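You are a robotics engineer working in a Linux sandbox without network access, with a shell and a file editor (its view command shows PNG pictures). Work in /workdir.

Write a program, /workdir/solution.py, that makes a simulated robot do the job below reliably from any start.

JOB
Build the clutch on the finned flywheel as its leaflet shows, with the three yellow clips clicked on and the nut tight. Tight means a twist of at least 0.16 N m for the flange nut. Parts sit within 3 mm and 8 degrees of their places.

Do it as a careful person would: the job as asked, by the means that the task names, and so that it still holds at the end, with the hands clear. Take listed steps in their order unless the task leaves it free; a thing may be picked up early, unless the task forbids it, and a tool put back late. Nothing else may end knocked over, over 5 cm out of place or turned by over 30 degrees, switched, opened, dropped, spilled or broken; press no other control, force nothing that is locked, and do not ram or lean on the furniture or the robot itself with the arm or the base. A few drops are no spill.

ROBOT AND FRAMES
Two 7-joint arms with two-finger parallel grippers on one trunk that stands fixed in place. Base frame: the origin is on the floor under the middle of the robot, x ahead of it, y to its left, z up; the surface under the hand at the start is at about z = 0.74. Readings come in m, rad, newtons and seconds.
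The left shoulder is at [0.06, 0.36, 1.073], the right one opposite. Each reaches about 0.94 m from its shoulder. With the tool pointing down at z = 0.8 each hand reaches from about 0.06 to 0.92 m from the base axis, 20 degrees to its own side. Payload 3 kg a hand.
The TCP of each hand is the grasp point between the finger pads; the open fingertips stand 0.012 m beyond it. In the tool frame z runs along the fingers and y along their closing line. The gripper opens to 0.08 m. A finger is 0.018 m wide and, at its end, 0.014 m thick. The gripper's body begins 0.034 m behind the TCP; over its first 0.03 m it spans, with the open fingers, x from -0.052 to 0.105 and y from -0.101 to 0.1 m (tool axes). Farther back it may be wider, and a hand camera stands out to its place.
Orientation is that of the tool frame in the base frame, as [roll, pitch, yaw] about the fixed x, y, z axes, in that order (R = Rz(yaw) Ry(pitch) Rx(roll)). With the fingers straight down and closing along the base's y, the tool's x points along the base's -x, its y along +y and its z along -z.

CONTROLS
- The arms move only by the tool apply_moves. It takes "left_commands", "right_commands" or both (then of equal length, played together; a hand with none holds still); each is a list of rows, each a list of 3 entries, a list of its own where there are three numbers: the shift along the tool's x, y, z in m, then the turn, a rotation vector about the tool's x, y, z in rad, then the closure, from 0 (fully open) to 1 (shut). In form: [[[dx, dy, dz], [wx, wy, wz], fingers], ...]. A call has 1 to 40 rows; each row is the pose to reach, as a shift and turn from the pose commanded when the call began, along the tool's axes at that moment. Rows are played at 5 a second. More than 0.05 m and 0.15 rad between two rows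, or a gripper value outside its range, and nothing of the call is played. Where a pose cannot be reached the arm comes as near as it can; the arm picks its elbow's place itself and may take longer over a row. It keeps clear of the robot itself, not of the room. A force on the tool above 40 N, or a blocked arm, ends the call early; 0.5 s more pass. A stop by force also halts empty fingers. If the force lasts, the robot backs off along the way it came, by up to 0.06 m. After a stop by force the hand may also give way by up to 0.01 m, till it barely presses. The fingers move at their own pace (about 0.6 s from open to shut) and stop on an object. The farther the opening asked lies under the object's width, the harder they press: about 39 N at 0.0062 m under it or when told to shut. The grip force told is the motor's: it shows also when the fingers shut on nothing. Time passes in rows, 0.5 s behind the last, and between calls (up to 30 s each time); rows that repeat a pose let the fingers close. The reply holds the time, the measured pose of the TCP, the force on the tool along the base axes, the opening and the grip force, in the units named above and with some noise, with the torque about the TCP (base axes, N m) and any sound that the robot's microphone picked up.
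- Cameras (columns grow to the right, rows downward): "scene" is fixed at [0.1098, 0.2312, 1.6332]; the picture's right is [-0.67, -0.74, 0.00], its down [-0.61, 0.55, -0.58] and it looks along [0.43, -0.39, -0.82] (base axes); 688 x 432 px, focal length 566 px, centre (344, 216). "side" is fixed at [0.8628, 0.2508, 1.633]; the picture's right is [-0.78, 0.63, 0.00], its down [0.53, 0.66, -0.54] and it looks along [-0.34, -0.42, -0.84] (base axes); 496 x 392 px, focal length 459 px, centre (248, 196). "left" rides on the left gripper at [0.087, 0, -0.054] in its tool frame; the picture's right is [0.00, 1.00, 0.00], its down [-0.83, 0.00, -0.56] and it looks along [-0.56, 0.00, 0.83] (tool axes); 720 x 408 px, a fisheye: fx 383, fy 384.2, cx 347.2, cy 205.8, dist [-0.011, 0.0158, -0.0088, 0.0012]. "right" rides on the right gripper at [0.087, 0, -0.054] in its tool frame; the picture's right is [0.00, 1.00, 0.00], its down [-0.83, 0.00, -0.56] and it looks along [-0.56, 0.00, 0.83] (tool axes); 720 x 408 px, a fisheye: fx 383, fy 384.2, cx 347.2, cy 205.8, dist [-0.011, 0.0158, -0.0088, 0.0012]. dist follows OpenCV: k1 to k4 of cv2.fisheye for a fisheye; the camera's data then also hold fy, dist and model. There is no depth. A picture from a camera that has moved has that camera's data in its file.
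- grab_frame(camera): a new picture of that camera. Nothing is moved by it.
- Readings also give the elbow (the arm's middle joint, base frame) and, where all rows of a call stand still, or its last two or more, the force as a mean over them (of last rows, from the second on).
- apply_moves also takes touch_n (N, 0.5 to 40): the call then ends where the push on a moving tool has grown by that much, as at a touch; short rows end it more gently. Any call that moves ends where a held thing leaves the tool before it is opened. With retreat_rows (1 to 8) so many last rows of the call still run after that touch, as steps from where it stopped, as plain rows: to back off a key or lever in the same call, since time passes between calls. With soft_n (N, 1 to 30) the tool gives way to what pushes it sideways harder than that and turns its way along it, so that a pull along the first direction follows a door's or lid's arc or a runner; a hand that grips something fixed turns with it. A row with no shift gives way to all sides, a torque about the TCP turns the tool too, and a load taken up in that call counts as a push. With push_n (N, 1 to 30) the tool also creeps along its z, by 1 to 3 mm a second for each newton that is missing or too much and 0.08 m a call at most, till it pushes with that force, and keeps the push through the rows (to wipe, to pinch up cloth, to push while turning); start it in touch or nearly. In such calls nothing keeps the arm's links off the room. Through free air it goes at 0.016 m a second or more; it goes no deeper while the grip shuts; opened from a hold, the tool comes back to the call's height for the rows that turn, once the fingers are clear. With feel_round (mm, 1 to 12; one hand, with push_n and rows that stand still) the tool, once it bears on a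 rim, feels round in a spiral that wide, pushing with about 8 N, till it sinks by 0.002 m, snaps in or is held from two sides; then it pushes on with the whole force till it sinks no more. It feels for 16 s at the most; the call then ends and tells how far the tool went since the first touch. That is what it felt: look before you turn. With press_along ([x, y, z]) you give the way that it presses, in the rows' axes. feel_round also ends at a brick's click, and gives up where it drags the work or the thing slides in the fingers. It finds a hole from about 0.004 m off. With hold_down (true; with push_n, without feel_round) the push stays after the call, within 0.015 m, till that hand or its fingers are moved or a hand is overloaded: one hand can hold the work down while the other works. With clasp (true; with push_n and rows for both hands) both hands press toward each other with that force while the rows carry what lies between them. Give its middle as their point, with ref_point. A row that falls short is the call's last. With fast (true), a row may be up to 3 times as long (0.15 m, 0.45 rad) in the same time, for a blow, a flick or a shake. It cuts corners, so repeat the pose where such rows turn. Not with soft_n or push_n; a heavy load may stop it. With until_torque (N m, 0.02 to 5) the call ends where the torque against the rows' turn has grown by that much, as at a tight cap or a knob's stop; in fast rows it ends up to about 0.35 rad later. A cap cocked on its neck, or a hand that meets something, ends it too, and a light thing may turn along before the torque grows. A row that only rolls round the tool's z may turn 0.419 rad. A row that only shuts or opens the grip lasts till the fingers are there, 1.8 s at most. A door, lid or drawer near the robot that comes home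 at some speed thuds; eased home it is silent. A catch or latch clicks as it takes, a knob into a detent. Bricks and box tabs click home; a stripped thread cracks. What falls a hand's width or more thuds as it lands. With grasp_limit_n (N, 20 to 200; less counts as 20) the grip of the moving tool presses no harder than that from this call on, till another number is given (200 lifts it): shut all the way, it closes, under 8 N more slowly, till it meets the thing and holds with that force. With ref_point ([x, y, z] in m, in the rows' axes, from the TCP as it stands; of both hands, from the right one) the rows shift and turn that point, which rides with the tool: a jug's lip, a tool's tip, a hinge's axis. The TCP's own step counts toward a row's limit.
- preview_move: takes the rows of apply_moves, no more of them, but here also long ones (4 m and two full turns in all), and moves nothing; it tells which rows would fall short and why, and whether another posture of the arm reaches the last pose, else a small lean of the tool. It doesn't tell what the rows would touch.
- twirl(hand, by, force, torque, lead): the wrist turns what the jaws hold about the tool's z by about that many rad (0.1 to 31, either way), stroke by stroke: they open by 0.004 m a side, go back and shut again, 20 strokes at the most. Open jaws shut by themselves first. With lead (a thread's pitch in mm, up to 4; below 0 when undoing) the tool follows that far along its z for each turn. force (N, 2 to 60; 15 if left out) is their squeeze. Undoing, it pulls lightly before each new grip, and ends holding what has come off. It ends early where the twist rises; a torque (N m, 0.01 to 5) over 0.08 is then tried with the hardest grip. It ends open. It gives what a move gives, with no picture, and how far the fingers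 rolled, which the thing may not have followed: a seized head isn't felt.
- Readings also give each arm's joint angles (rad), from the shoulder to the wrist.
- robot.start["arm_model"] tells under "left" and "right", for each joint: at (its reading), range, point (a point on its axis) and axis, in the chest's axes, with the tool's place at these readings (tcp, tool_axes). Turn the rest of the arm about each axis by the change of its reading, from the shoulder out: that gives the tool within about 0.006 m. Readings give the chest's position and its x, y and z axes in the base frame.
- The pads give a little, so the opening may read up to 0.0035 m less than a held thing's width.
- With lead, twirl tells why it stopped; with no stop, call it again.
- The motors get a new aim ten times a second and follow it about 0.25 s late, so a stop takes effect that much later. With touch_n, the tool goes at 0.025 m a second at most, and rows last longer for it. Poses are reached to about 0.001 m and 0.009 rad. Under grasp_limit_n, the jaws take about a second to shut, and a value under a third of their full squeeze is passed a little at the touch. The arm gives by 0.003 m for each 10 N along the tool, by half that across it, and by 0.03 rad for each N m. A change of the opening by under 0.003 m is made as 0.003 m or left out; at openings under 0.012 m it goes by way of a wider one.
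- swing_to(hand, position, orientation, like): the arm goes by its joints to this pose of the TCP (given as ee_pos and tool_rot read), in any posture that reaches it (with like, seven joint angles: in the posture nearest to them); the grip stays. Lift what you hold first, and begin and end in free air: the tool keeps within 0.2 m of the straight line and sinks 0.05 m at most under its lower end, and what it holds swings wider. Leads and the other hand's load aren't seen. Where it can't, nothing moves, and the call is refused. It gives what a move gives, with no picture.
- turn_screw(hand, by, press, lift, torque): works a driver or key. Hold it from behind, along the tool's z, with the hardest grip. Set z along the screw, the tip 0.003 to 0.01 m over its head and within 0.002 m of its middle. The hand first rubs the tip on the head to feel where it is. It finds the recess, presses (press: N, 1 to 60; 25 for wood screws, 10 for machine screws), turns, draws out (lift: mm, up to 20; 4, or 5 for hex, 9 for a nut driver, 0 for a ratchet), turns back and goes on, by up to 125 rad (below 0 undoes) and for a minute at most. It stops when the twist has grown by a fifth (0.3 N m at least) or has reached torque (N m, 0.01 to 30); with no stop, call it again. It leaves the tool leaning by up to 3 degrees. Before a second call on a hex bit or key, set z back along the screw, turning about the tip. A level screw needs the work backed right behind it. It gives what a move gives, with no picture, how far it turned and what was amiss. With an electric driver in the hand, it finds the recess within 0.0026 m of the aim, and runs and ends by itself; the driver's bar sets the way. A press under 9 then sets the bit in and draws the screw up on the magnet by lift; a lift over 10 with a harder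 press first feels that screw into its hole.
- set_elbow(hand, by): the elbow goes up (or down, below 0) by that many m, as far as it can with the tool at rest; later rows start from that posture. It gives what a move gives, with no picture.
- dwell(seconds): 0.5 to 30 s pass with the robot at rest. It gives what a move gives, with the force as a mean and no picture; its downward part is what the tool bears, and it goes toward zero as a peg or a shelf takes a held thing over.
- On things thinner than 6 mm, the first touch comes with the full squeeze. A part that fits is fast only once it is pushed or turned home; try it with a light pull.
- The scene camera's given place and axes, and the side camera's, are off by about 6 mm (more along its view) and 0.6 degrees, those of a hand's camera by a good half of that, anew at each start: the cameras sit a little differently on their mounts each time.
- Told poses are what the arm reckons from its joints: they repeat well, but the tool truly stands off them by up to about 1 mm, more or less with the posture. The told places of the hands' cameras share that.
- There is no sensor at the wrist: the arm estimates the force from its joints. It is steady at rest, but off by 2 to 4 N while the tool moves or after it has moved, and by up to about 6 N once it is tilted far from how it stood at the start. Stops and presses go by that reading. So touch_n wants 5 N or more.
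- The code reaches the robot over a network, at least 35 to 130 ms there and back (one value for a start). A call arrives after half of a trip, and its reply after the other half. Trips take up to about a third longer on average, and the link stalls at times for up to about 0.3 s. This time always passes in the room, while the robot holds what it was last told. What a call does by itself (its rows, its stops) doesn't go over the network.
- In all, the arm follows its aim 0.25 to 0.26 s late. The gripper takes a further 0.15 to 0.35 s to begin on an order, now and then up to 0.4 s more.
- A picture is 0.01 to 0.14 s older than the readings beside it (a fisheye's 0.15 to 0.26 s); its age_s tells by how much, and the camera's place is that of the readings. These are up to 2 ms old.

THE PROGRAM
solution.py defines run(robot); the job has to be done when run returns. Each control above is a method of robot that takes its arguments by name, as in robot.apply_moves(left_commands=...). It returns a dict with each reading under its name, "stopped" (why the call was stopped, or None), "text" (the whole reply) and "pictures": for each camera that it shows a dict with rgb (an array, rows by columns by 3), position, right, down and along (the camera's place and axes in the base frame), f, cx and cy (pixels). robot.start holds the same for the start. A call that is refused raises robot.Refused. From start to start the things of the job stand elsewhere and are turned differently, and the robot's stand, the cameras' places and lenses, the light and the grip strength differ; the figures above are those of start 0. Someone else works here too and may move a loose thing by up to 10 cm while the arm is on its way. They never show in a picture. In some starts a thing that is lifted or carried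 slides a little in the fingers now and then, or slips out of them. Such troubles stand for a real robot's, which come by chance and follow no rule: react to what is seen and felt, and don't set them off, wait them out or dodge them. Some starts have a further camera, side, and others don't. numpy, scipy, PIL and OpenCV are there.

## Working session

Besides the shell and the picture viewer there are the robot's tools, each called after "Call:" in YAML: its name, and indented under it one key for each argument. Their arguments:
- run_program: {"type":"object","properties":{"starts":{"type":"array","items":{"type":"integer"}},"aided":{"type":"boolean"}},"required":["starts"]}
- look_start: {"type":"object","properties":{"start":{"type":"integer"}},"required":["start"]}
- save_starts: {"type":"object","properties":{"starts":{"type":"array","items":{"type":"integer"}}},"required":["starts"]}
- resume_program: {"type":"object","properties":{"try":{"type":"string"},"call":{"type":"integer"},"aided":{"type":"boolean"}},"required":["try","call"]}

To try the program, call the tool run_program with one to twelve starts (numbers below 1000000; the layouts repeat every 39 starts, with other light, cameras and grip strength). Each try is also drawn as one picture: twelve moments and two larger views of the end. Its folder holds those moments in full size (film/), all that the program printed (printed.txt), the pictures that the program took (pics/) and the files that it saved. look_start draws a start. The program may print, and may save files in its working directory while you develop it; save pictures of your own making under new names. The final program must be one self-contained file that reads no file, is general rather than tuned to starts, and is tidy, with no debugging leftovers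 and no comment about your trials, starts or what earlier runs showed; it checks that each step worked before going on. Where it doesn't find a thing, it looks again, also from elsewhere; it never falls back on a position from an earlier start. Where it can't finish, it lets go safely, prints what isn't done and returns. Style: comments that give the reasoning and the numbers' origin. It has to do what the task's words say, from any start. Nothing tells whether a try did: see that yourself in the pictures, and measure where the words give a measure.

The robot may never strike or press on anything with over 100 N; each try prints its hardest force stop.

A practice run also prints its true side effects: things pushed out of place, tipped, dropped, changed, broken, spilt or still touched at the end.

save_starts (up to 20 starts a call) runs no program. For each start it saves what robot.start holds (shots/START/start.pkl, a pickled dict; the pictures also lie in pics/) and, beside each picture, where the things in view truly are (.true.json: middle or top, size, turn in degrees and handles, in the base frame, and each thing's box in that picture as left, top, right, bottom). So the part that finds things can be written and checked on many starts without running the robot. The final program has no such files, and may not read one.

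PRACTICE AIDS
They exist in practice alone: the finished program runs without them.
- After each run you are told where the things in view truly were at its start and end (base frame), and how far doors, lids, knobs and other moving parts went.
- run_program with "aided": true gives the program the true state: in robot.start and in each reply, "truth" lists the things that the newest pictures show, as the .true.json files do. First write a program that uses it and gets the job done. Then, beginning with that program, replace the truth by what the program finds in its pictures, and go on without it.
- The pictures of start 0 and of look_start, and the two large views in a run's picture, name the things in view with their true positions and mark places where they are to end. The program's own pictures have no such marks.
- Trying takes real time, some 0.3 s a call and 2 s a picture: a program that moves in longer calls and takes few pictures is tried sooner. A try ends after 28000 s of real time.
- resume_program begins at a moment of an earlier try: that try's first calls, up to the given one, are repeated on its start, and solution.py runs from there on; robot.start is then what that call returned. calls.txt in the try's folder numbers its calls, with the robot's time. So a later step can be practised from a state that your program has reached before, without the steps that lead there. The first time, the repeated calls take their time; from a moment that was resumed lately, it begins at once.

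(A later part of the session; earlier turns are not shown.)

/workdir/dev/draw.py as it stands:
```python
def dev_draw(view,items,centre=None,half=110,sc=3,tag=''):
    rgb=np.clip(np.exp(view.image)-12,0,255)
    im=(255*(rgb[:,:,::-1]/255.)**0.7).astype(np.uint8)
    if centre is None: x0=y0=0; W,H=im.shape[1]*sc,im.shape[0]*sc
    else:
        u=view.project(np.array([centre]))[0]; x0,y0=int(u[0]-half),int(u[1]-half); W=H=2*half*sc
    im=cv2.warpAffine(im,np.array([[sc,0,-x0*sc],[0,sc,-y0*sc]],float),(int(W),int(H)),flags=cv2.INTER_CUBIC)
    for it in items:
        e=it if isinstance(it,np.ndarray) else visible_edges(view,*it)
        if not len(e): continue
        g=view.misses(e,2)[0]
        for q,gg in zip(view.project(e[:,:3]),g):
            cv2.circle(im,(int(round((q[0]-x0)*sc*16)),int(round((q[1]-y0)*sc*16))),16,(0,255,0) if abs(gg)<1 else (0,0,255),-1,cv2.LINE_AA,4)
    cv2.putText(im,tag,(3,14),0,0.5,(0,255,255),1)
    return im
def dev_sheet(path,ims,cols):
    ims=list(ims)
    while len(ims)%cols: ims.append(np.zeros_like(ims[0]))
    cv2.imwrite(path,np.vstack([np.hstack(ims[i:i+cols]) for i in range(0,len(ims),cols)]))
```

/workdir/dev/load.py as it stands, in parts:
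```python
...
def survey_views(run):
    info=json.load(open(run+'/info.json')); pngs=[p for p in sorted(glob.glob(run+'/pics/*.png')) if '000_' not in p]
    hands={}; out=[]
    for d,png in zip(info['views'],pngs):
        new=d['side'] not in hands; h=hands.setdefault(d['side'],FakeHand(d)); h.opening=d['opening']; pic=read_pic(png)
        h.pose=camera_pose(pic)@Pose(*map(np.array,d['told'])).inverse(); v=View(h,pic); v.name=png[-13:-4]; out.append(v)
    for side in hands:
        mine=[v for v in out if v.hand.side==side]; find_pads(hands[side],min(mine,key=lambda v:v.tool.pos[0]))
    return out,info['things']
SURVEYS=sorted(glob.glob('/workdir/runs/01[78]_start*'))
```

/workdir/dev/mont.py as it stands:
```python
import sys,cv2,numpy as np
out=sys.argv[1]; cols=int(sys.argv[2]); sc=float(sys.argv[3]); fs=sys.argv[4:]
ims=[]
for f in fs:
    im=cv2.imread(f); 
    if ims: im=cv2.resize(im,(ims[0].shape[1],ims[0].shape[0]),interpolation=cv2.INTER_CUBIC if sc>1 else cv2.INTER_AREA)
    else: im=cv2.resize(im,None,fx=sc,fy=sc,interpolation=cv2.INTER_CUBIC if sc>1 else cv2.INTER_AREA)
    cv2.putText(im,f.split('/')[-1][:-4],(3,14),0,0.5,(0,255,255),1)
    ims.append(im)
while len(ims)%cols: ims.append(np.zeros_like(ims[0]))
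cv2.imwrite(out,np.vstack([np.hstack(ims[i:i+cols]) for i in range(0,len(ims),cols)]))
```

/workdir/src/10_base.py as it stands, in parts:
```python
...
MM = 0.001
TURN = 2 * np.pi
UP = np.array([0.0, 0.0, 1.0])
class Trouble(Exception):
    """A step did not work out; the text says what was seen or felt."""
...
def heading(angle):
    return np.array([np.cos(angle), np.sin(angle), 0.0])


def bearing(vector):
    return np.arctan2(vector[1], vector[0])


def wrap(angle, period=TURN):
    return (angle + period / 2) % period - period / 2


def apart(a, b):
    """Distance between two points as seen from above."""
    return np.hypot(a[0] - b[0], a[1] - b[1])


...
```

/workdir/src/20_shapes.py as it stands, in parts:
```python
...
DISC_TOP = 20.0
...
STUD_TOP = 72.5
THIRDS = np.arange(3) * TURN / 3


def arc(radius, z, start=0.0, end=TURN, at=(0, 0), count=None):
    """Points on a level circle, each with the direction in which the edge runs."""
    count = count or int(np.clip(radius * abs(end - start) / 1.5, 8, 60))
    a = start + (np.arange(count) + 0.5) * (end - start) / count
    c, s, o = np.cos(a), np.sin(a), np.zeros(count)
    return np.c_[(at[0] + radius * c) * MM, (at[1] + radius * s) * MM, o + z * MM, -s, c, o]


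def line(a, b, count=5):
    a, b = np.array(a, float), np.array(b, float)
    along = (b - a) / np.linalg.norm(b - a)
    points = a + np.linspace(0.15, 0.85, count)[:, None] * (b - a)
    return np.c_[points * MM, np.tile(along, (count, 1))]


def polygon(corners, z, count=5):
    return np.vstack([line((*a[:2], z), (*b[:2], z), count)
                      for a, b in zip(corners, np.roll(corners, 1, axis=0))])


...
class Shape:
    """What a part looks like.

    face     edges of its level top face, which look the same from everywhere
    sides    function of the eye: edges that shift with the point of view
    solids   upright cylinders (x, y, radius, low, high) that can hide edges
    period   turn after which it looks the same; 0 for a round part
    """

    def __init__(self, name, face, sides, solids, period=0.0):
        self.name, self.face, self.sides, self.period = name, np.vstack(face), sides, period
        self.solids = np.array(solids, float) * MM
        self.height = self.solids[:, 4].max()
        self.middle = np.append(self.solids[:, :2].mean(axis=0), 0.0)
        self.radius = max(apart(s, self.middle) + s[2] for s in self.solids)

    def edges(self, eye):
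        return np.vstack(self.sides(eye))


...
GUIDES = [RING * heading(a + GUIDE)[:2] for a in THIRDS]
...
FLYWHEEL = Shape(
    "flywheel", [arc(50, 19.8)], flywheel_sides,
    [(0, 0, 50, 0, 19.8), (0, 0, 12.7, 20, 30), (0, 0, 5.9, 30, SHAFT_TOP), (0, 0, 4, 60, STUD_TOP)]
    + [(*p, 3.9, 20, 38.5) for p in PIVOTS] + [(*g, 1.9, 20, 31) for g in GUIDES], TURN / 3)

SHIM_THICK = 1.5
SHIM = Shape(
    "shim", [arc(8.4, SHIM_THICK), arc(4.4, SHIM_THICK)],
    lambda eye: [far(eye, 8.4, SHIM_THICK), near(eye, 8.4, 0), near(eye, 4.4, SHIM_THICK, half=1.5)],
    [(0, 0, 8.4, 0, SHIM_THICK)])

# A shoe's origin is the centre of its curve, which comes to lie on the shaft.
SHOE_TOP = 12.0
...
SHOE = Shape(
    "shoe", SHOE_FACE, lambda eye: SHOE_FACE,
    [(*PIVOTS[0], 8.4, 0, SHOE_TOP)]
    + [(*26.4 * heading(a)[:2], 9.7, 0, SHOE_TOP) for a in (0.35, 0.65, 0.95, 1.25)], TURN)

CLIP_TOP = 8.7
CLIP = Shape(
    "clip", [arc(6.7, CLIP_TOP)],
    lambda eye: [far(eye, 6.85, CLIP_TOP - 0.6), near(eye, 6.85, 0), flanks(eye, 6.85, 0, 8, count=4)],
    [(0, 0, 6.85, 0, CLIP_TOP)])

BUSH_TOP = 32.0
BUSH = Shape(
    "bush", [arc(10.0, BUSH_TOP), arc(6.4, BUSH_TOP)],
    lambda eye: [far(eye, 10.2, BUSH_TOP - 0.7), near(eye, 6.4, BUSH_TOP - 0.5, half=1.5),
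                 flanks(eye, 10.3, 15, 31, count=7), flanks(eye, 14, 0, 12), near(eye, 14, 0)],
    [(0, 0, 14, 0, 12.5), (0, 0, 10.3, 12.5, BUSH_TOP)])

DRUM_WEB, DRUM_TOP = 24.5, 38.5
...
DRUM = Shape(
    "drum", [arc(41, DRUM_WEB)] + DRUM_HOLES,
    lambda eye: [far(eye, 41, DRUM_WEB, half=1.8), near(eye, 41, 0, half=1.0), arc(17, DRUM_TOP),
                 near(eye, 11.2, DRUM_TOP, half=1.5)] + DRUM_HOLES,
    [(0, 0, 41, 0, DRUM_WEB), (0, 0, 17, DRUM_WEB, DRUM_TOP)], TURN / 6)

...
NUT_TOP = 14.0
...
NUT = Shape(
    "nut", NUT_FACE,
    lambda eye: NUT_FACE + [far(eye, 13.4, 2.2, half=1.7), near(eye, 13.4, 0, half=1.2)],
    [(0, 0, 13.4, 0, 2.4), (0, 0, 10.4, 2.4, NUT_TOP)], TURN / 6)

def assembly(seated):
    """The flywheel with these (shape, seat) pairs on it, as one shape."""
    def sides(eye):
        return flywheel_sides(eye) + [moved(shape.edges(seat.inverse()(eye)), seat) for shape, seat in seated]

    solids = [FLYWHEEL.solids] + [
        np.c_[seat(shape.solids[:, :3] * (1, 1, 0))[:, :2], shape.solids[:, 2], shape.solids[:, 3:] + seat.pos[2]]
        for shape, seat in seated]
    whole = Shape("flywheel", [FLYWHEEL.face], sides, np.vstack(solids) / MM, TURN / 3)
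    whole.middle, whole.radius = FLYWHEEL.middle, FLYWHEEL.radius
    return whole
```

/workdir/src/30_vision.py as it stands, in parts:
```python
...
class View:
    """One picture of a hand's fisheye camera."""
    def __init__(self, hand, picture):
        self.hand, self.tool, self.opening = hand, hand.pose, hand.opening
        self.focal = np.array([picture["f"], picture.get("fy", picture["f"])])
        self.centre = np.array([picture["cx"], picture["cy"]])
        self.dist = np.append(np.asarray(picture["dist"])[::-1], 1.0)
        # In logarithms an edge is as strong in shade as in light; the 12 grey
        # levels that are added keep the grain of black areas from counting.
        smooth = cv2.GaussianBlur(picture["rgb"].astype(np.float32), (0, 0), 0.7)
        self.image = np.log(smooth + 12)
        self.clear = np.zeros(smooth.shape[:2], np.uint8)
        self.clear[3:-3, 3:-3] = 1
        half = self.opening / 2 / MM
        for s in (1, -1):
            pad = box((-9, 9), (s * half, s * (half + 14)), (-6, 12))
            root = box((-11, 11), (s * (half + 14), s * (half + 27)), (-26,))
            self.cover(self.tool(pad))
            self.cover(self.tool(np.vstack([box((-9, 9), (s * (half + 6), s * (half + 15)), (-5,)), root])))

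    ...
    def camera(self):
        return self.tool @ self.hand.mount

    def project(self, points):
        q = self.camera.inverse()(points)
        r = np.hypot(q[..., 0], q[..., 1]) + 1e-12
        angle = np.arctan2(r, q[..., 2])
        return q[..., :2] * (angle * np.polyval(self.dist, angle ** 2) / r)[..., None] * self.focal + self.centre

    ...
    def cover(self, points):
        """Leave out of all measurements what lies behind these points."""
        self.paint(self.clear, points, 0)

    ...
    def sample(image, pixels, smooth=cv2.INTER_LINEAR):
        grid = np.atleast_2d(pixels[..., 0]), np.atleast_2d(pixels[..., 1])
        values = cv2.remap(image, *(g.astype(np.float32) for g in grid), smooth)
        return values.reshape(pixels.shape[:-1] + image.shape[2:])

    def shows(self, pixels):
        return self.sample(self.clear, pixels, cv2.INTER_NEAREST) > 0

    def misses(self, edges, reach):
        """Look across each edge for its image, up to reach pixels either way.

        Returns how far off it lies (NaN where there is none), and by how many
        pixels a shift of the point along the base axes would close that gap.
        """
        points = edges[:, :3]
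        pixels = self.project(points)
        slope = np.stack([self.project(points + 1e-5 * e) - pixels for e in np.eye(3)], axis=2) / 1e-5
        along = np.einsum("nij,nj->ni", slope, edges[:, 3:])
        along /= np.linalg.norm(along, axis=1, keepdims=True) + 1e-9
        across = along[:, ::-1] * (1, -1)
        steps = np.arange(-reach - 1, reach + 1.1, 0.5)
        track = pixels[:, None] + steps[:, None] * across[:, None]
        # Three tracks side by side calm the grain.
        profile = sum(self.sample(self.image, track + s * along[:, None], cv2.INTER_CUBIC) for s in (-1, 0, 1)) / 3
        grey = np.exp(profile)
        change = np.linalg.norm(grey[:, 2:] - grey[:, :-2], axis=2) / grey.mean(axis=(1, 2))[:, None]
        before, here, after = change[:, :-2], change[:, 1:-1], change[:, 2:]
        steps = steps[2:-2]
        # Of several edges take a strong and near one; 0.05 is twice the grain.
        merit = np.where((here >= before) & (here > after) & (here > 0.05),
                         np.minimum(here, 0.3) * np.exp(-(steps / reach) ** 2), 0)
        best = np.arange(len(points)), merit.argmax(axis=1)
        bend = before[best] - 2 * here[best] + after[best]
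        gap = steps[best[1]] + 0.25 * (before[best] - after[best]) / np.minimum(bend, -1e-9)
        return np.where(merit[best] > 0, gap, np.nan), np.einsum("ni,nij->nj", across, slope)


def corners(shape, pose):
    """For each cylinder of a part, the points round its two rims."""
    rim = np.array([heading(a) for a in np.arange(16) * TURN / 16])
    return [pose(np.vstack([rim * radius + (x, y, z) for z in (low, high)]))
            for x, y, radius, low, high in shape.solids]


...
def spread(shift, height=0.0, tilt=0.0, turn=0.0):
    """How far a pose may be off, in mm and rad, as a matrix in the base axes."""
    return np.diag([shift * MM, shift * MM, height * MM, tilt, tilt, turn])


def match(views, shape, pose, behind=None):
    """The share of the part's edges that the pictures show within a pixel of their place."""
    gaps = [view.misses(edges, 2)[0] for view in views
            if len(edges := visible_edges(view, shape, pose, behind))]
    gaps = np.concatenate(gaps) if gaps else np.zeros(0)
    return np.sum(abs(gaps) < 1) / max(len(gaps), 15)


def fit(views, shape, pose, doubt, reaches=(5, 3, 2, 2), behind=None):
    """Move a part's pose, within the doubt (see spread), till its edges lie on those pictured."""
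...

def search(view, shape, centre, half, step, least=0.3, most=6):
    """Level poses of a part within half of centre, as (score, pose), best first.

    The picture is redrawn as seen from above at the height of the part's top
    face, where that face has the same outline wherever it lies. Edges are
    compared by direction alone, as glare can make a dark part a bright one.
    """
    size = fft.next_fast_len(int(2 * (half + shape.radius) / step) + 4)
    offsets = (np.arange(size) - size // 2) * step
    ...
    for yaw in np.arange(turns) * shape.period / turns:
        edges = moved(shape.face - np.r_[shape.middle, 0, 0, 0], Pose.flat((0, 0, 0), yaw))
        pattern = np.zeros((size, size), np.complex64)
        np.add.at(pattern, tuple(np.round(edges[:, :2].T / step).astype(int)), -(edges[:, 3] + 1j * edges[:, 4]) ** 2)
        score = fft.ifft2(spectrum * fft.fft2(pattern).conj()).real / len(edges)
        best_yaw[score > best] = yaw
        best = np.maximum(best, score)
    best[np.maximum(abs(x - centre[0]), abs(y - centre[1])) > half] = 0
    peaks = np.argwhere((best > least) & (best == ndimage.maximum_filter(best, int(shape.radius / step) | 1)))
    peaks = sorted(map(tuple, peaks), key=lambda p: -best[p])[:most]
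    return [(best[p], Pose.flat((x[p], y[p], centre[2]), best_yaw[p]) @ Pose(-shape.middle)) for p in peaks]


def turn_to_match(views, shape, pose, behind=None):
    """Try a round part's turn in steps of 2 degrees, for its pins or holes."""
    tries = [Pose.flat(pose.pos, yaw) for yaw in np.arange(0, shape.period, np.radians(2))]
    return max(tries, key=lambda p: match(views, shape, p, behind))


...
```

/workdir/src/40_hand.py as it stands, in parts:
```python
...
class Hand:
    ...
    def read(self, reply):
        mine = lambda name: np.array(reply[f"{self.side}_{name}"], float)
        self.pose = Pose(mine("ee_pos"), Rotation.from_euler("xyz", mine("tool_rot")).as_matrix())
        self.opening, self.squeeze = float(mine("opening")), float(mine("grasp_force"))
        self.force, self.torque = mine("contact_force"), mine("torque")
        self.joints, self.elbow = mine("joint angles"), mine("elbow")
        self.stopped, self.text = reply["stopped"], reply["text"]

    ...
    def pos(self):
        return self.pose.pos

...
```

View /workdir/tmp/m.png

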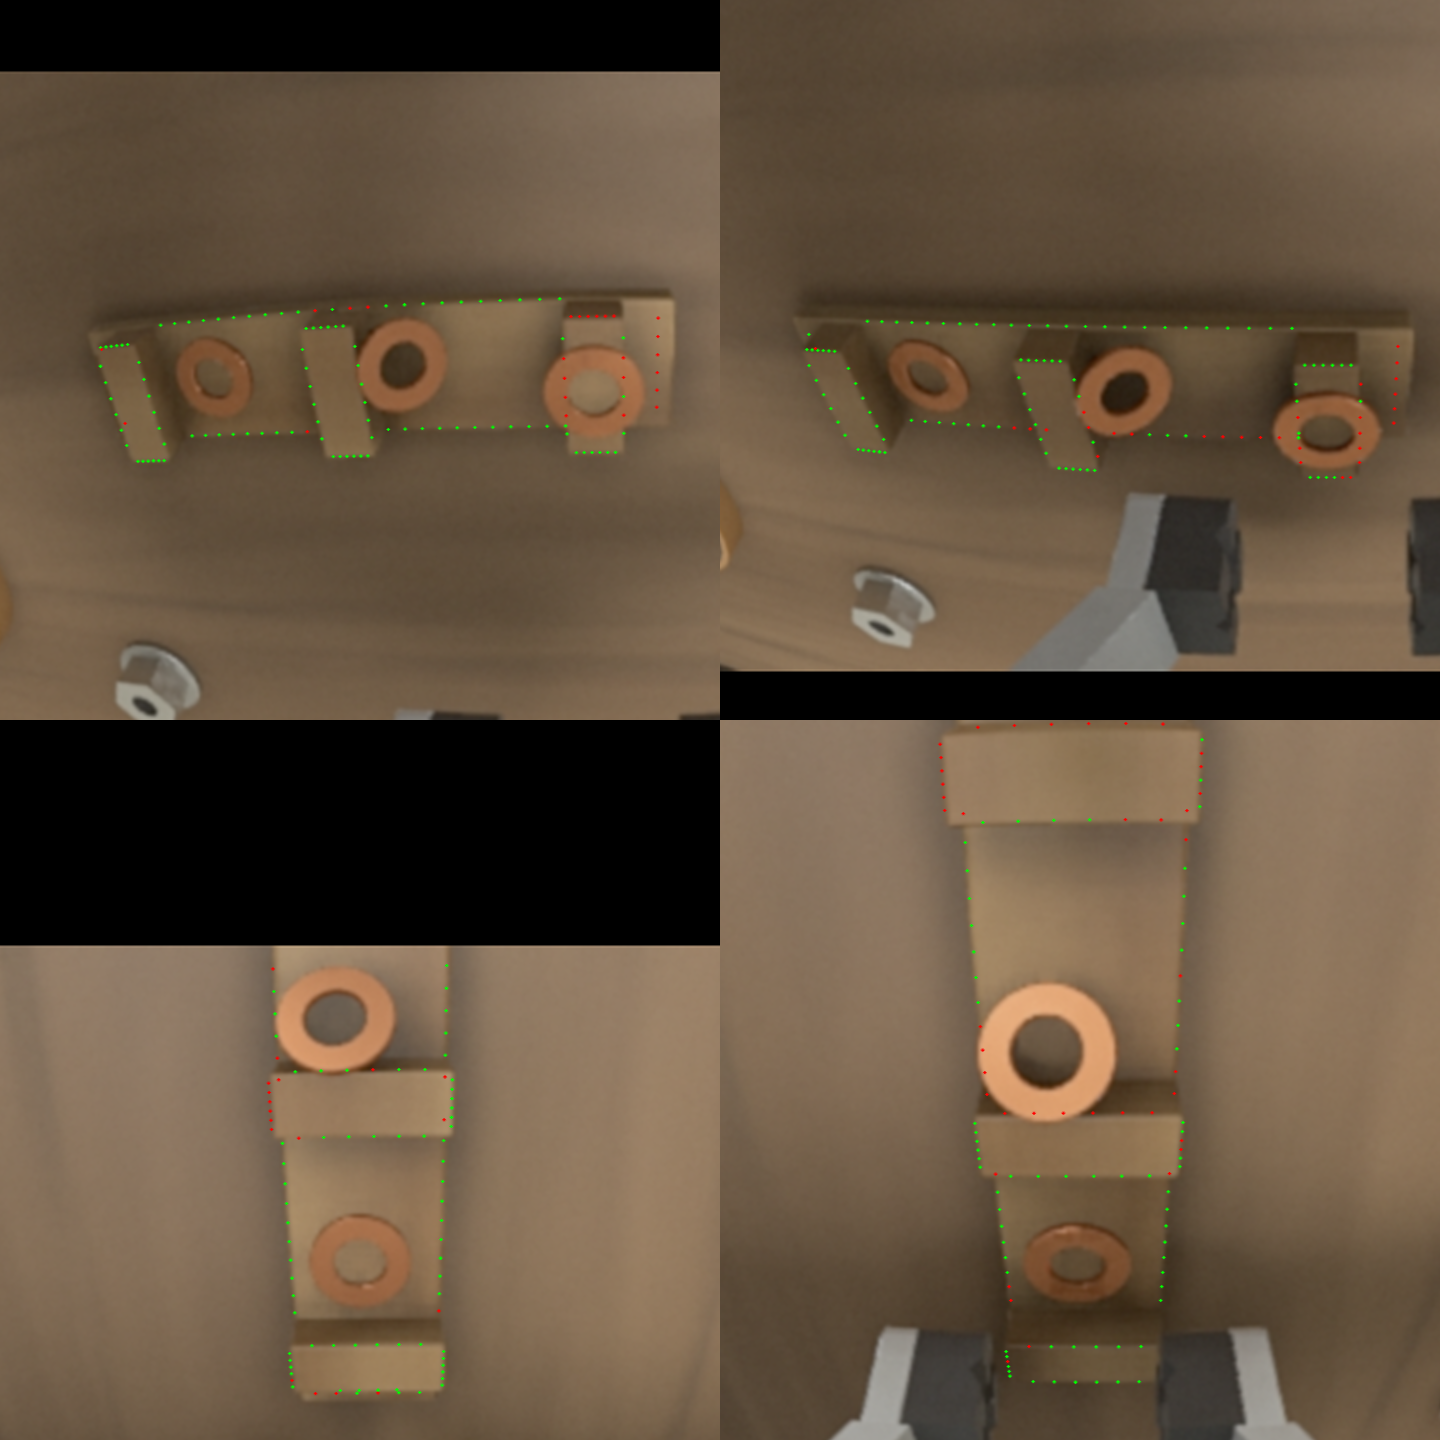

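```bash
cd /workdir; python3 - <<'E'
import re
s=open('src/20_shapes.py').read()
s=s.replace('''    solids   upright cylinders (x, y, radius, low, high) that can hide edges
    period   turn after which it looks the same; 0 for a round part
    """

    def __init__(self, name, face, sides, solids, period=0.0):
        self.name, self.face, self.sides, self.period = name, np.vstack(face), sides, period
''','''    solids   upright cylinders (x, y, radius, low, high) that make up its bulk
    skin     points on its top where its colour shows
    colour   that colour and its leeway (see View.colour)
    period   turn after which it looks the same; 0 for a round part
    """

    def __init__(self, name, face, sides, solids, skin, colour, period=0.0):
        self.name, self.face, self.sides, self.period = name, np.vstack(face), sides, period
        self.skin, self.colour = skin[:, :3], colour
''')
s=s.replace('''THIRDS = np.arange(3) * TURN / 3
''','''THIRDS = np.arange(3) * TURN / 3

# Colours as multiples of the table's own, each with the leeway that shade and glare call for.
WOOD = (1.05, 0.33)
GREY = (0.2, 0.45)
COPPER = (1.8 - 0.1j, 0.5)
BRONZE = (1.8 + 0.8j, 0.7)
YELLOW = (3.0 + 2.0j, 1.8)
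''')
s=s.replace('''for g in GUIDES], TURN / 3)''','''for g in GUIDES],
    arc(43, DISC_TOP), GREY, TURN / 3)''')
s=s.replace('''    [(0, 0, 8.4, 0, SHIM_THICK)])
''','''    [(0, 0, 8.4, 0, SHIM_THICK)], arc(6.4, SHIM_THICK), COPPER)

# The shims lie on the ribs of a wooden rack, or have slid off them. Its x axis runs along it.
RIBS, RIB_TOP, RACK_TOP = (-46, 0, 46), 15.0, 6.0
RACK_FACE = [polygon([(x - 5, -13), (x + 5, -13), (x + 5, 13), (x - 5, 13)], RIB_TOP) for x in RIBS]
RACK = Shape(
    "rack", RACK_FACE,
    lambda eye: RACK_FACE + [line((-60, y, RACK_TOP), (60, y, RACK_TOP), 24) for y in (-13, 13)],
    [(x, y, 5, RACK_TOP, RIB_TOP) for x in RIBS for y in (-9, 0, 9)]
    + [(x, 0, 13, 0, RACK_TOP) for x in range(-48, 49, 12)],
    line((-60, 0, RACK_TOP), (60, 0, RACK_TOP), 24), (1.2, 0.5), np.pi)
''')
s=s.replace('''for a in (0.35, 0.65, 0.95, 1.25)], TURN)''','''for a in (0.35, 0.65, 0.95, 1.25)],
    arc(30.5, SHOE_TOP, 0.2, 1.4), GREY, TURN)''')
s=s.replace('''    [(0, 0, 6.85, 0, CLIP_TOP)])''','''    [(0, 0, 6.85, 0, CLIP_TOP)], arc(4, CLIP_TOP), YELLOW)''')
s=s.replace('''(0, 0, 10.3, 12.5, BUSH_TOP)])''','''(0, 0, 10.3, 12.5, BUSH_TOP)], arc(8.2, BUSH_TOP), BRONZE)''')
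s=s.replace('''(0, 0, 17, DRUM_WEB, DRUM_TOP)], TURN / 6)''','''(0, 0, 17, DRUM_WEB, DRUM_TOP)], arc(37, DRUM_WEB), GREY, TURN / 6)''')
s=s.replace('''(0, 0, 10.4, 2.4, NUT_TOP)], TURN / 6)''','''(0, 0, 10.4, 2.4, NUT_TOP)], arc(7, NUT_TOP), GREY, TURN / 6)''')
s=s.replace('''np.vstack(solids) / MM, TURN / 3)''','''np.vstack(solids) / MM, arc(46, DISC_TOP), GREY, TURN / 3)''')
open('src/20_shapes.py','w').write(s)
s=open('src/30_vision.py').read()
s=s.replace('''        self.clear = np.zeros''','''        tone = np.log(cv2.GaussianBlur(smooth, (0, 0), 0.7) + 3)
        self.chroma = tone[..., :2] - tone[..., 1:]
        self.clear = np.zeros''')
s=s.replace('''    def misses(self''','''    def colour(self, pixels):
        """Red over green and green over blue, in logarithms, as one complex number.

        It is divided by the same for the table, which takes out the camera's cast.
        """
        return self.sample(self.chroma, pixels) @ (1, 1j) / self.hand.wood

    def misses(self''')
open('src/30_vision.py','w').write(s)
E
cat > tmp/g4.py <<'E'
exec(open('/workdir/dev/load.py').read())
def take_wood(hand, views):
    chroma = np.vstack([view.chroma[view.clear > 0] for view in views])
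    hand.wood = np.median(chroma, axis=0) @ (1, 1j)
def coloured(view, shape, pose):
    pixels = view.project(pose(shape.skin)); pixels=pixels[view.shows(pixels)]
    if len(pixels)<len(shape.skin)/2: return None
    return np.mean(abs(view.colour(pixels) - shape.colour[0]) < shape.colour[1])
def spot(views, shape, level):
    seen=[]
    for view in views:
        centre=view.camera.pos*(1,1,0)+[0,0,level]+0.13*heading(bearing(view.camera.axes[:,2]))
        for score,pose in search(view,shape,centre,0.19,max(MM,shape.radius/30) if shape is not RACK else MM,0.25,8):
            if not coloured(view,shape,pose): continue
            pose=fit([view],shape,pose,spread(2,0,0,0.05*bool(shape.period)),(3,2,2))
            c=coloured(view,shape,pose)
            if c and c>0.5: seen.append((score,match([view],shape,pose),c,pose))
    groups=[]
    for s in sorted(seen,key=lambda s:-s[0]*s[1]):
        for g in groups:
            if apart(g[0][3](shape.middle),s[3](shape.middle))<0.012: g.append(s); break
        else: groups.append([s])
    return groups
S={'pivot clip':CLIP,'copper shim':SHIM,'bronze bush':BUSH,'flange nut':NUT,'clutch drum':DRUM,'finned flywheel':FLYWHEEL,'clutch shoe':SHOE,'rack':RACK}
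out={}
for run in SURVEYS[int(sys.argv[1])::2]:
    vs,th=survey_views(run)
    for side in ('left','right'):
        mine=[v for v in vs if v.hand.side==side]; take_wood(mine[0].hand,mine)
    for name,sh in S.items():
        t0=time.time(); gs=spot(vs,sh,0.74+0.011*(sh is SHIM)); T=[np.array(t['centre']) for t in th if t['name']==name]
        if name=='rack': T=[np.mean([t['centre'] for t in th if t['name']=='copper shim'],0)]
        for g in gs:
            p=g[0][3](sh.middle); d=min(apart(p,t) for t in T)
            out.setdefault(name,[]).append((run[-7:],d,p,[s[:3] for s in g]))
pickle.dump(out,open(f'tmp/spot{sys.argv[1]}.pkl','wb'))
E
time (python3 tmp/g4.py 0 & python3 tmp/g4.py 1; wait)
cat > tmp/g5.py <<'E'
import pickle,numpy as np
a=pickle.load(open('tmp/spot0.pkl','rb')); b=pickle.load(open('tmp/spot1.pkl','rb'))
for k in a:
    r=a[k]+b[k]; lim=0.02 if k=='rack' else 0.008
    f=lambda x:(x[0],round(x[1]*1000),len(x[3]),np.round(np.max(x[3],0),2).tolist())
    key=lambda x:max(s[0]*s[1] for s in x[3])
    good=sorted([x for x in r if x[1]<lim],key=key); bad=sorted([x for x in r if x[1]>=lim],key=key)[::-1]
    print(k,len(good),len(bad),'maxerr',round(max(x[1] for x in good)*1000,1)); print('  good',[f(x) for x in good[:4]]); print('  bad',[f(x) for x in bad[:4]])
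E
python3 tmp/g5.py
```

```text
pivot clip 36 41 maxerr 5.0
  good [('start63', 2, 3, [0.94, 0.97, 1.0]), ('start60', 0, 2, [0.96, 0.88, 1.0]), ('start48', 1, 2, [0.94, 0.88, 1.0]), ('start68', 1, 3, [0.96, 0.93, 1.0])]
  bad [('start40', 141, 2, [0.99, 0.94, 1.0]), ('start55', 70, 3, [0.99, 0.82, 1.0]), ('start55', 59, 2, [0.94, 0.85, 1.0]), ('start74', 76, 1, [0.96, 0.82, 0.88])]
copper shim 36 8 maxerr 5.8
  good [('start57', 4, 1, [0.63, 0.64, 1.0]), ('start58', 5, 3, [0.63, 0.92, 1.0]), ('start46', 5, 5, [0.63, 0.95, 1.0]), ('start63', 6, 4, [0.61, 1.0, 1.0])]
  bad [('start52', 167, 1, [0.63, 0.64, 0.62]), ('start63', 98, 1, [0.54, 0.64, 0.54]), ('start46', 382, 1, [0.68, 0.49, 0.54]), ('start68', 11, 1, [0.48, 0.51, 0.73])]
bronze bush 12 59 maxerr 4.0
  good [('start68', 1, 1, [0.94, 0.77, 1.0]), ('start48', 1, 2, [0.89, 0.81, 1.0]), ('start66', 1, 2, [0.87, 0.87, 1.0]), ('start58', 1, 2, [0.89, 0.84, 1.0])]
  bad [('start63', 221, 2, [0.77, 0.29, 0.82]), ('start68', 288, 1, [0.5, 0.29, 0.71]), ('start63', 256, 1, [0.71, 0.19, 0.62]), ('start58', 16, 1, [0.49, 0.26, 0.76])]
flange nut 12 301 maxerr 3.3
  good [('start55', 1, 2, [0.85, 0.82, 1.0]), ('start60', 1, 1, [0.88, 0.82, 1.0]), ('start74', 2, 1, [0.88, 0.82, 1.0]), ('start66', 1, 2, [0.85, 0.87, 1.0])]
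  bad [('start58', 259, 1, [0.57, 0.72, 1.0]), ('start46', 251, 8, [0.74, 0.57, 1.0]), ('start48', 369, 1, [0.55, 0.71, 1.0]), ('start55', 411, 7, [0.73, 0.55, 1.0])]
clutch drum 12 88 maxerr 2.2
  good [('start55', 2, 2, [0.8, 0.9, 1.0]), ('start63', 2, 3, [0.83, 0.96, 1.0]), ('start74', 2, 2, [0.83, 0.92, 1.0]), ('start48', 1, 3, [0.85, 0.95, 1.0])]
  bad [('start52', 418, 1, [0.46, 0.42, 1.0]), ('start48', 493, 1, [0.43, 0.42, 1.0]), ('start63', 403, 1, [0.4, 0.45, 1.0]), ('start55', 444, 1, [0.37, 0.48, 1.0])]
finned flywheel 12 141 maxerr 2.9
  good [('start52', 1, 2, [0.97, 0.64, 1.0]), ('start55', 3, 2, [0.98, 0.71, 1.0]), ('start63', 3, 6, [0.97, 0.75, 1.0]), ('start46', 2, 2, [0.98, 0.73, 1.0])]
  bad [('start55', 390, 1, [0.68, 0.37, 0.55]), ('start74', 297, 2, [0.69, 0.33, 0.6]), ('start40', 353, 1, [0.55, 0.38, 0.98]), ('start68', 341, 1, [0.57, 0.35, 0.97])]
clutch shoe 36 373 maxerr 5.3
  good [('start74', 5, 1, [0.8, 0.94, 1.0]), ('start40', 2, 2, [0.81, 0.93, 1.0]), ('start60', 2, 4, [0.81, 0.96, 1.0]), ('start74', 2, 2, [0.81, 0.96, 1.0])]
  bad [('start60', 242, 2, [0.59, 0.75, 1.0]), ('start58', 130, 3, [0.58, 0.7, 1.0]), ('start55', 336, 1, [0.56, 0.7, 1.0]), ('start60', 260, 2, [0.56, 0.67, 1.0])]
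rack 17 326 maxerr 17.0
  good [('start63', 14, 1, [0.45, 0.32, 0.75]), ('start63', 14, 2, [0.55, 0.45, 0.96]), ('start48', 12, 1, [0.5, 0.6, 0.96]), ('start66', 17, 2, [0.53, 0.58, 0.96])]
  bad [('start55', 56, 5, [0.59, 0.65, 0.92]), ('start40', 51, 5, [0.46, 0.67, 0.96]), ('start57', 42, 5, [0.48, 0.59, 0.88]), ('start46', 50, 5, [0.49, 0.63, 0.92])]
real	1m11.306s
user	2m13.574s
sys	0m0.850s
```

```bash
cd /workdir; cat >> tmp/g5.py <<'E'
import json,glob
print()
for k,n in (('pivot clip',22),('copper shim',3),('flange nut',6),('clutch shoe',4)):
    r=[x for x in a[k]+b[k] if x[1]>0.008]; r.sort(key=lambda x:-max(s[0]*s[1] for s in x[3]))
    for x in r[:n]:
        th=json.load(open(glob.glob('runs/01[78]_'+x[0]+'/info.json')[0]))['things']; t=min(th,key=lambda t:np.hypot(*(np.array(t['centre'])-x[2])[:2]))
        print(k,x[0],round(max(s[0]*s[1] for s in x[3]),2),x[2][:2].round(3),t['name'],round(1000*np.hypot(*(np.array(t['centre'])-x[2])[:2])))
E
python3 tmp/g5.py | tail -36
```

```text
pivot clip start40 0.93 [0.725 0.063] bronze bush 13
pivot clip start55 0.81 [ 0.738 -0.254] bronze bush 9
pivot clip start55 0.8 [ 0.739 -0.274] bronze bush 13
pivot clip start74 0.78 [ 0.883 -0.2  ] bronze bush 15
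pivot clip start66 0.78 [ 0.879 -0.146] bronze bush 16
pivot clip start52 0.78 [0.779 0.086] bronze bush 17
pivot clip start58 0.78 [ 0.493 -0.102] bronze bush 6
pivot clip start40 0.74 [0.735 0.04 ] bronze bush 16
pivot clip start60 0.72 [ 0.762 -0.022] bronze bush 7
pivot clip start63 0.7 [ 0.887 -0.121] bronze bush 14
pivot clip start40 0.69 [0.748 0.063] bronze bush 29
pivot clip start46 0.68 [ 0.541 -0.116] bronze bush 8
pivot clip start48 0.66 [ 0.758 -0.31 ] bronze bush 8
pivot clip start57 0.66 [ 0.76  -0.312] bronze bush 15
pivot clip start74 0.65 [ 0.883 -0.179] bronze bush 18
pivot clip start66 0.49 [ 0.863 -0.145] bronze bush 3
pivot clip start63 0.43 [ 0.871 -0.122] bronze bush 4
pivot clip start52 0.35 [0.767 0.091] bronze bush 3
pivot clip start63 0.28 [0.684 0.283] valve cap 11
pivot clip start60 0.26 [0.864 0.351] air chamber 62
pivot clip start55 0.25 [0.893 0.353] air chamber 47
pivot clip start66 0.24 [0.686 0.222] valve cap 12
copper shim start52 0.41 [ 0.534 -0.114] clutch drum 6
copper shim start63 0.34 [ 0.597 -0.006] clutch shoe 30
copper shim start46 0.33 [ 0.7  -0.36] clutch drum 9
flange nut start58 0.41 [ 0.922 -0.003] clutch leaflet 118
flange nut start46 0.39 [0.728 0.031] clutch shoe 10
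flange nut start48 0.39 [ 0.983 -0.   ] clutch leaflet 120
flange nut start55 0.38 [0.604 0.042] clutch shoe 12
flange nut start63 0.38 [ 0.639 -0.013] clutch shoe 13
flange nut start57 0.37 [0.864 0.083] clutch shoe 8
clutch shoe start60 0.44 [0.844 0.031] bronze bush 105
clutch shoe start58 0.4 [ 0.85  -0.009] clutch shoe 130
clutch shoe start55 0.4 [0.945 0.017] clutch leaflet 136
clutch shoe start60 0.37 [0.846 0.004] bronze bush 95
```

```bash
cd /workdir; cat > src/50_bench.py <<'E'


# ---------------------------------------------------------------------------
# What stands where
# ---------------------------------------------------------------------------

TABLE = 0.74            # about; measured more closely at the flywheel
CELL = 5 * MM
TALL = 0.45             # height given to a wall: above the wrist at any work pose
KIT = {DRUM: 1, BUSH: 1, SHOE: 3, NUT: 1, CLIP: 3, SHIM: 3}


class Part:
    def __init__(self, shape, pose):
        self.shape, self.pose = shape, pose

    @property
    def middle(self):
        return self.pose(self.shape.middle)

    @property
    def yaw(self):
        return self.pose.yaw if self.shape.period else 0.0

    def rims(self):
        return np.vstack(corners(self.shape, self.pose))

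    def hide_in(self, view):
        for points in corners(self.shape, self.pose):
            view.cover(points)


def share_coloured(view, points, colour):
    """The share of these points that the picture shows in this colour; hidden ones count half."""
    pixels = view.project(points)
    shown = view.shows(pixels)
    return np.sum(shown & (abs(view.colour(pixels) - colour[0]) < colour[1])) / ((len(points) + shown.sum()) / 2)


def coloured(view, shape, pose):
    return share_coloured(view, pose(shape.skin), shape.colour) > 0.45


def find(views, shape, level, count):
    """The likeliest poses of a part in pictures from on high, best first."""
    seen = []
    for view in views:
        # From 0.3 m up, the picture is sharp enough within 0.19 m of this point.
        ahead = view.camera.pos + 0.13 * heading(bearing(view.camera.axes[:, 2]))
        for score, pose in search(view, shape, np.append(ahead[:2], level), 0.19, max(MM, shape.radius / 30)):
            pose = fit([view], shape, pose, spread(2, turn=0.05), (3, 2, 2))
            # The leaflet shows the same parts, but not with wood all round them.
            around = arc(shape.radius / MM + 8, 0)[:, :3] + pose(shape.middle)
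            if coloured(view, shape, pose) and share_coloured(view, around, WOOD) > 0.2:
                seen.append((score * match([view], shape, pose), pose))
    poses = []
    for merit, pose in sorted(seen, key=lambda s: -s[0]):
        if merit > 0.33 and all(apart(pose(shape.middle), p(shape.middle)) > max(shape.radius, 0.014) for p in poses):
            poses.append(pose)
    return poses[:count]


class Bench:
    """The table with the kit on it, and whatever else stands in the hands' way."""

    def __init__(self):
        self.level = TABLE
        self.flywheel, self.rack, self.loose = None, None, []
        self.seated = []                    # (shape, pose on the flywheel)
        self.fixtures = np.zeros((0, 3))    # points on the walls, the leaflet and other people's things
        self.bare = np.zeros((0, 3))        # points well inside the table top

    def parts(self):
        return [part for part in [self.flywheel, self.rack] + self.loose if part]

    def obstacles(self, *but):
        return np.vstack([self.fixtures] + [part.rims() for part in self.parts() if part not in but])

    def count_seated(self, shape):
        return sum(s is shape for s, _ in self.seated)

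    def take_in(self, views):
        """Find all parts anew. Each is then left out of the pictures, lest a hole in it pass for a small part."""
        self.loose = []
        poses = find(views, FLYWHEEL, self.level, 1)
        if not poses:
            raise Trouble("the flywheel is not to be seen")
        whole = assembly(self.seated)
        nearest = sorted(views, key=lambda view: apart(view.tool.pos, poses[0].pos))[:3]
        self.flywheel = Part(whole, turn_to_match(nearest, whole, poses[0]))
        for view in views:
            self.flywheel.hide_in(view)
        for shape, count in KIT.items():
            if count > self.count_seated(shape):
                # A shim lies up to 15 mm above the table; it is sought at a height in between.
                level = self.level + 11 * MM * (shape is SHIM)
                for pose in find(views, shape, level, count - self.count_seated(shape)):
                    self.loose.append(Part(shape, pose))
                    for view in views:
                        self.loose[-1].hide_in(view)
        self.map_out(views)

    def map_out(self, views):
        """Map the heights: a point in the air is free if some picture shows the table behind it."""
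        grid = np.stack(np.meshgrid(np.arange(0.25, 1.15, CELL), np.arange(-0.8, 0.65, CELL), self.level,
                                    indexing="ij"), axis=-1)[:, :, 0]
        height = np.full(grid.shape[:2], TALL)
        for view in views:
            wood = abs(view.chroma @ (1, 1j) / view.hand.wood - WOOD[0]) < WOOD[1]
            wood = cv2.erode(wood.astype(np.uint8) & view.clear, np.ones((3, 3), np.uint8))
            for rise in np.arange(0, 0.13, 0.01):
                free = view.sample(wood, view.project(grid + rise * UP), cv2.INTER_NEAREST) > 0
                height[free] = np.minimum(height[free], rise)
        for part in self.parts():
            height[np.linalg.norm((grid - part.middle)[..., :2], axis=2) < part.shape.radius + 0.02] = 0
        height = ndimage.grey_opening(height, 3)        # specks in the grain are no obstacles
        top = ndimage.binary_opening(height == 0, np.ones((5, 5)))
        for j in np.flatnonzero(top.any(axis=0)):
            first, last = np.flatnonzero(top[:, j])[[0, -1]]
            # On the robot's side the table just ends. On the far side the leaflet leans back at 61 degrees.
            height[:first, j] = 0
            height[last:, j] = np.minimum(height[last:, j], 1.8 * (grid[last:, j, 0] - grid[last, j, 0]))
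        foot = ndimage.minimum_filter(height, 3)
        self.fixtures = np.vstack([(grid + (height - drop)[..., None] * UP)[(height - drop > foot) & (height > 0)]
                                   for drop in np.arange(0, TALL, 0.015)])
        self.bare = grid[::2, ::2][ndimage.binary_erosion(top, iterations=10)[::2, ::2]]
        self.height = height
E
python3 - <<'E'
s=open('/workdir/src/30_vision.py').read()
s=s.replace("def search(view, shape, centre, half, step, least=0.3, most=6):","def search(view, shape, centre, half, step, most=8):")
s=s.replace("(best > least)","(best > 0.25)")
s=s.replace("np.arange(16) * TURN / 16])","np.arange(24) * TURN / 24])")
open('/workdir/src/30_vision.py','w').write(s)
s=open('/workdir/dev/load.py').read()
s=s.replace("min(mine,key=lambda v:v.tool.pos[0]))","min(mine,key=lambda v:v.tool.pos[0])); hands[side].wood=np.median(np.vstack([v.chroma[v.clear>0] for v in mine]),axis=0)@(1,1j)")
open('/workdir/dev/load.py','w').write(s)
E
cat > tmp/g6.py <<'E'
exec(open('/workdir/dev/load.py').read())
ims=[]
N={'pivot clip':CLIP,'copper shim':SHIM,'bronze bush':BUSH,'flange nut':NUT,'clutch drum':DRUM,'clutch shoe':SHOE}
for run in SURVEYS[int(sys.argv[1])::2]:
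    vs,th=survey_views(run); b=Bench(); t0=time.time(); b.take_in(vs)
    err=[min(apart(p.middle,t['centre']) for t in th if N.get(t['name']) is p.shape) for p in b.loose]
    f=[t for t in th if 'flywheel' in t['name']][0]
    print(run[-7:],len(b.loose),round(max(err)*1000,1),round(apart(b.flywheel.middle,f['centre'])*1000,1),round(np.degrees(wrap(b.flywheel.yaw-np.radians(f['yaw']+90),TURN/3)),1),len(b.fixtures),len(b.bare),round(time.time()-t0,1))
    im=cv2.applyColorMap((np.sqrt(b.height/TALL)*255).astype(np.uint8),cv2.COLORMAP_JET); im[b.height==0]=(40,40,40)
    ij=lambda p:(int((p[1]+0.8)/CELL),int((p[0]-0.25)/CELL))
    for p in b.bare: im[ij(p)[::-1]]=(120,120,120)
    for t in th:
        if 'leaflet' in t['name']:
            c=t['centre']; cv2.rectangle(im,ij((c[0]-t['size'][1]/2,c[1]-t['size'][0]/2)),ij((c[0]+t['size'][1]/2,c[1]+t['size'][0]/2)),(255,255,255))
        else: cv2.circle(im,ij(t['centre']),int(t['size'][0]/2/CELL),(255,255,255))
    ims.append(cv2.resize(im[::-1,::-1],None,fx=1.6,fy=1.6,interpolation=0))
    for v in vs: del v.image
    b.flywheel.shape=None
    pickle.dump(dict(fix=b.fixtures,bare=b.bare),open(f'tmp/map{run[-2:]}.pkl','wb'))
dev_sheet(f'tmp/m{sys.argv[1]}.png',ims,3)
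E
time (python3 tmp/g6.py 0 & python3 tmp/g6.py 1; wait); python3 dev/mont.py tmp/m.png 1 1 tmp/m0.png tmp/m1.png
```

```text
start46 12 5.2 2.3 0.0 35347 4771 7.0
start52 12 2.3 1.4 0.0 25491 5051 6.9
start57 12 5.2 1.6 1.0 19496 5098 6.8
start60 12 2.2 1.7 -1.0 24926 4655 7.1
start66 12 2.4 1.2 2.0 22990 5496 6.7
start74 12 5.3 3.5 3.0 15799 5121 6.6
start40 12 3.2 2.0 -1.0 27797 4705 7.3
start48 12 2.8 1.0 1.0 22521 5050 6.8
start55 12 4.1 2.6 -0.0 20431 5039 7.1
start58 12 4.8 1.3 0.0 33724 4852 6.6
start63 12 5.8 2.9 4.0 23571 5200 6.6
start68 12 2.9 2.2 1.0 60208 4692 6.9
real	0m47.796s
user	1m30.140s
sys	0m0.840s
```

View /workdir/tmp/m.png

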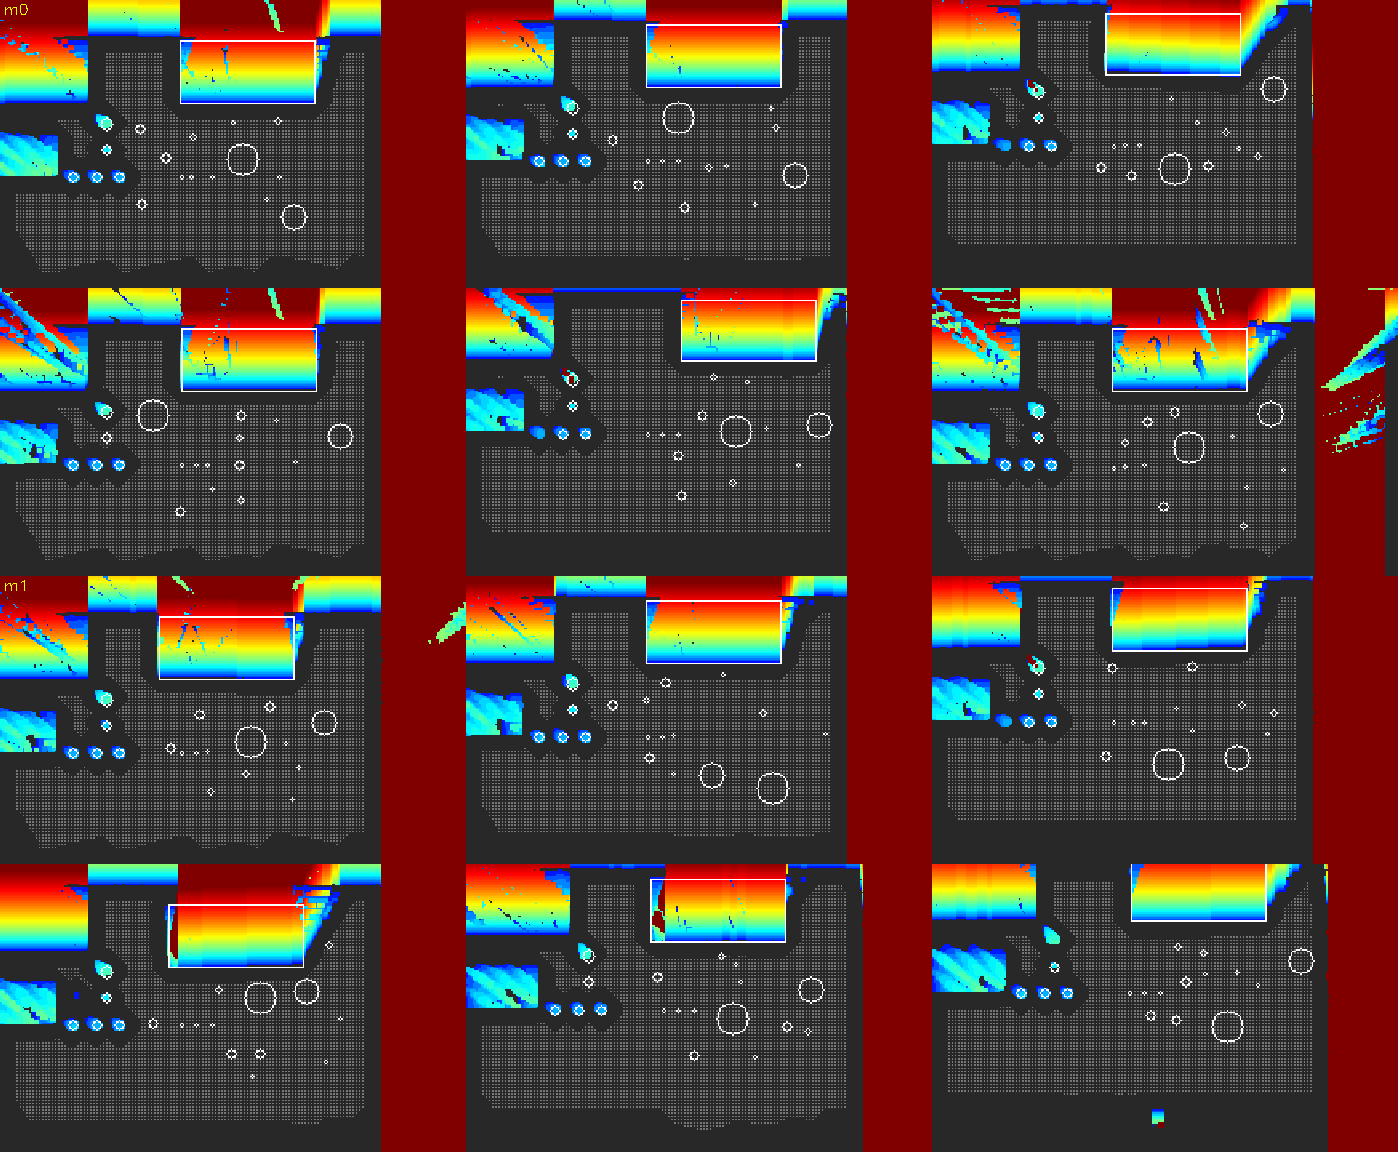

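```bash
cd /workdir; python3 - <<'E'
s=open('/workdir/src/50_bench.py').read()
a=s.index("        height = ndimage.grey_opening(height, 3)"); b=s.index("        foot = ndimage")
s=s[:a]+'''        height[(height < 0.015) & (ndimage.grey_opening(height, 3) == 0)] = 0       # specks in the grain
        patches = ndimage.label(ndimage.binary_opening(height == 0, np.ones((5, 5))))[0]
        top = patches == np.bincount(patches[patches > 0]).argmax()
        height[:, ~top.any(axis=0)] = TALL
        for j in np.flatnonzero(top.any(axis=0)):
            first, last = np.flatnonzero(top[:, j])[[0, -1]]
            # On the robot's side the table just ends. On the far side the leaflet leans back at 61 degrees.
            height[:first, j] = 0
            height[last:, j] = np.minimum(1.8 * (grid[last:, j, 0] - grid[last, j, 0]), TALL)
'''+s[b:]
open('/workdir/src/50_bench.py','w').write(s)
E
time (python3 tmp/g6.py 0 & python3 tmp/g6.py 1; wait); python3 dev/mont.py tmp/m.png 1 1 tmp/m0.png tmp/m1.png
```

```text
start40 12 3.2 2.0 -1.0 20626 4681 6.9
start48 12 2.8 1.0 1.0 18669 5018 6.5
start55 12 4.1 2.6 -0.0 19065 4918 6.6
start58 12 4.8 1.3 0.0 20405 4784 6.7
start63 12 5.8 2.9 4.0 18049 5175 6.7
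start68 12 2.9 2.2 1.0 20813 4633 6.6
start46 12 5.2 2.3 0.0 20601 4742 6.8
start52 12 2.3 1.4 0.0 18810 5037 6.6
start57 12 5.2 1.6 1.0 17874 5072 6.6
start60 12 2.2 1.7 -1.0 21774 4604 6.8
start66 12 2.4 1.2 2.0 19667 5359 6.7
start74 12 5.3 3.5 3.0 16073 4987 6.6
real	0m45.323s
user	1m28.842s
sys	0m0.702s
```

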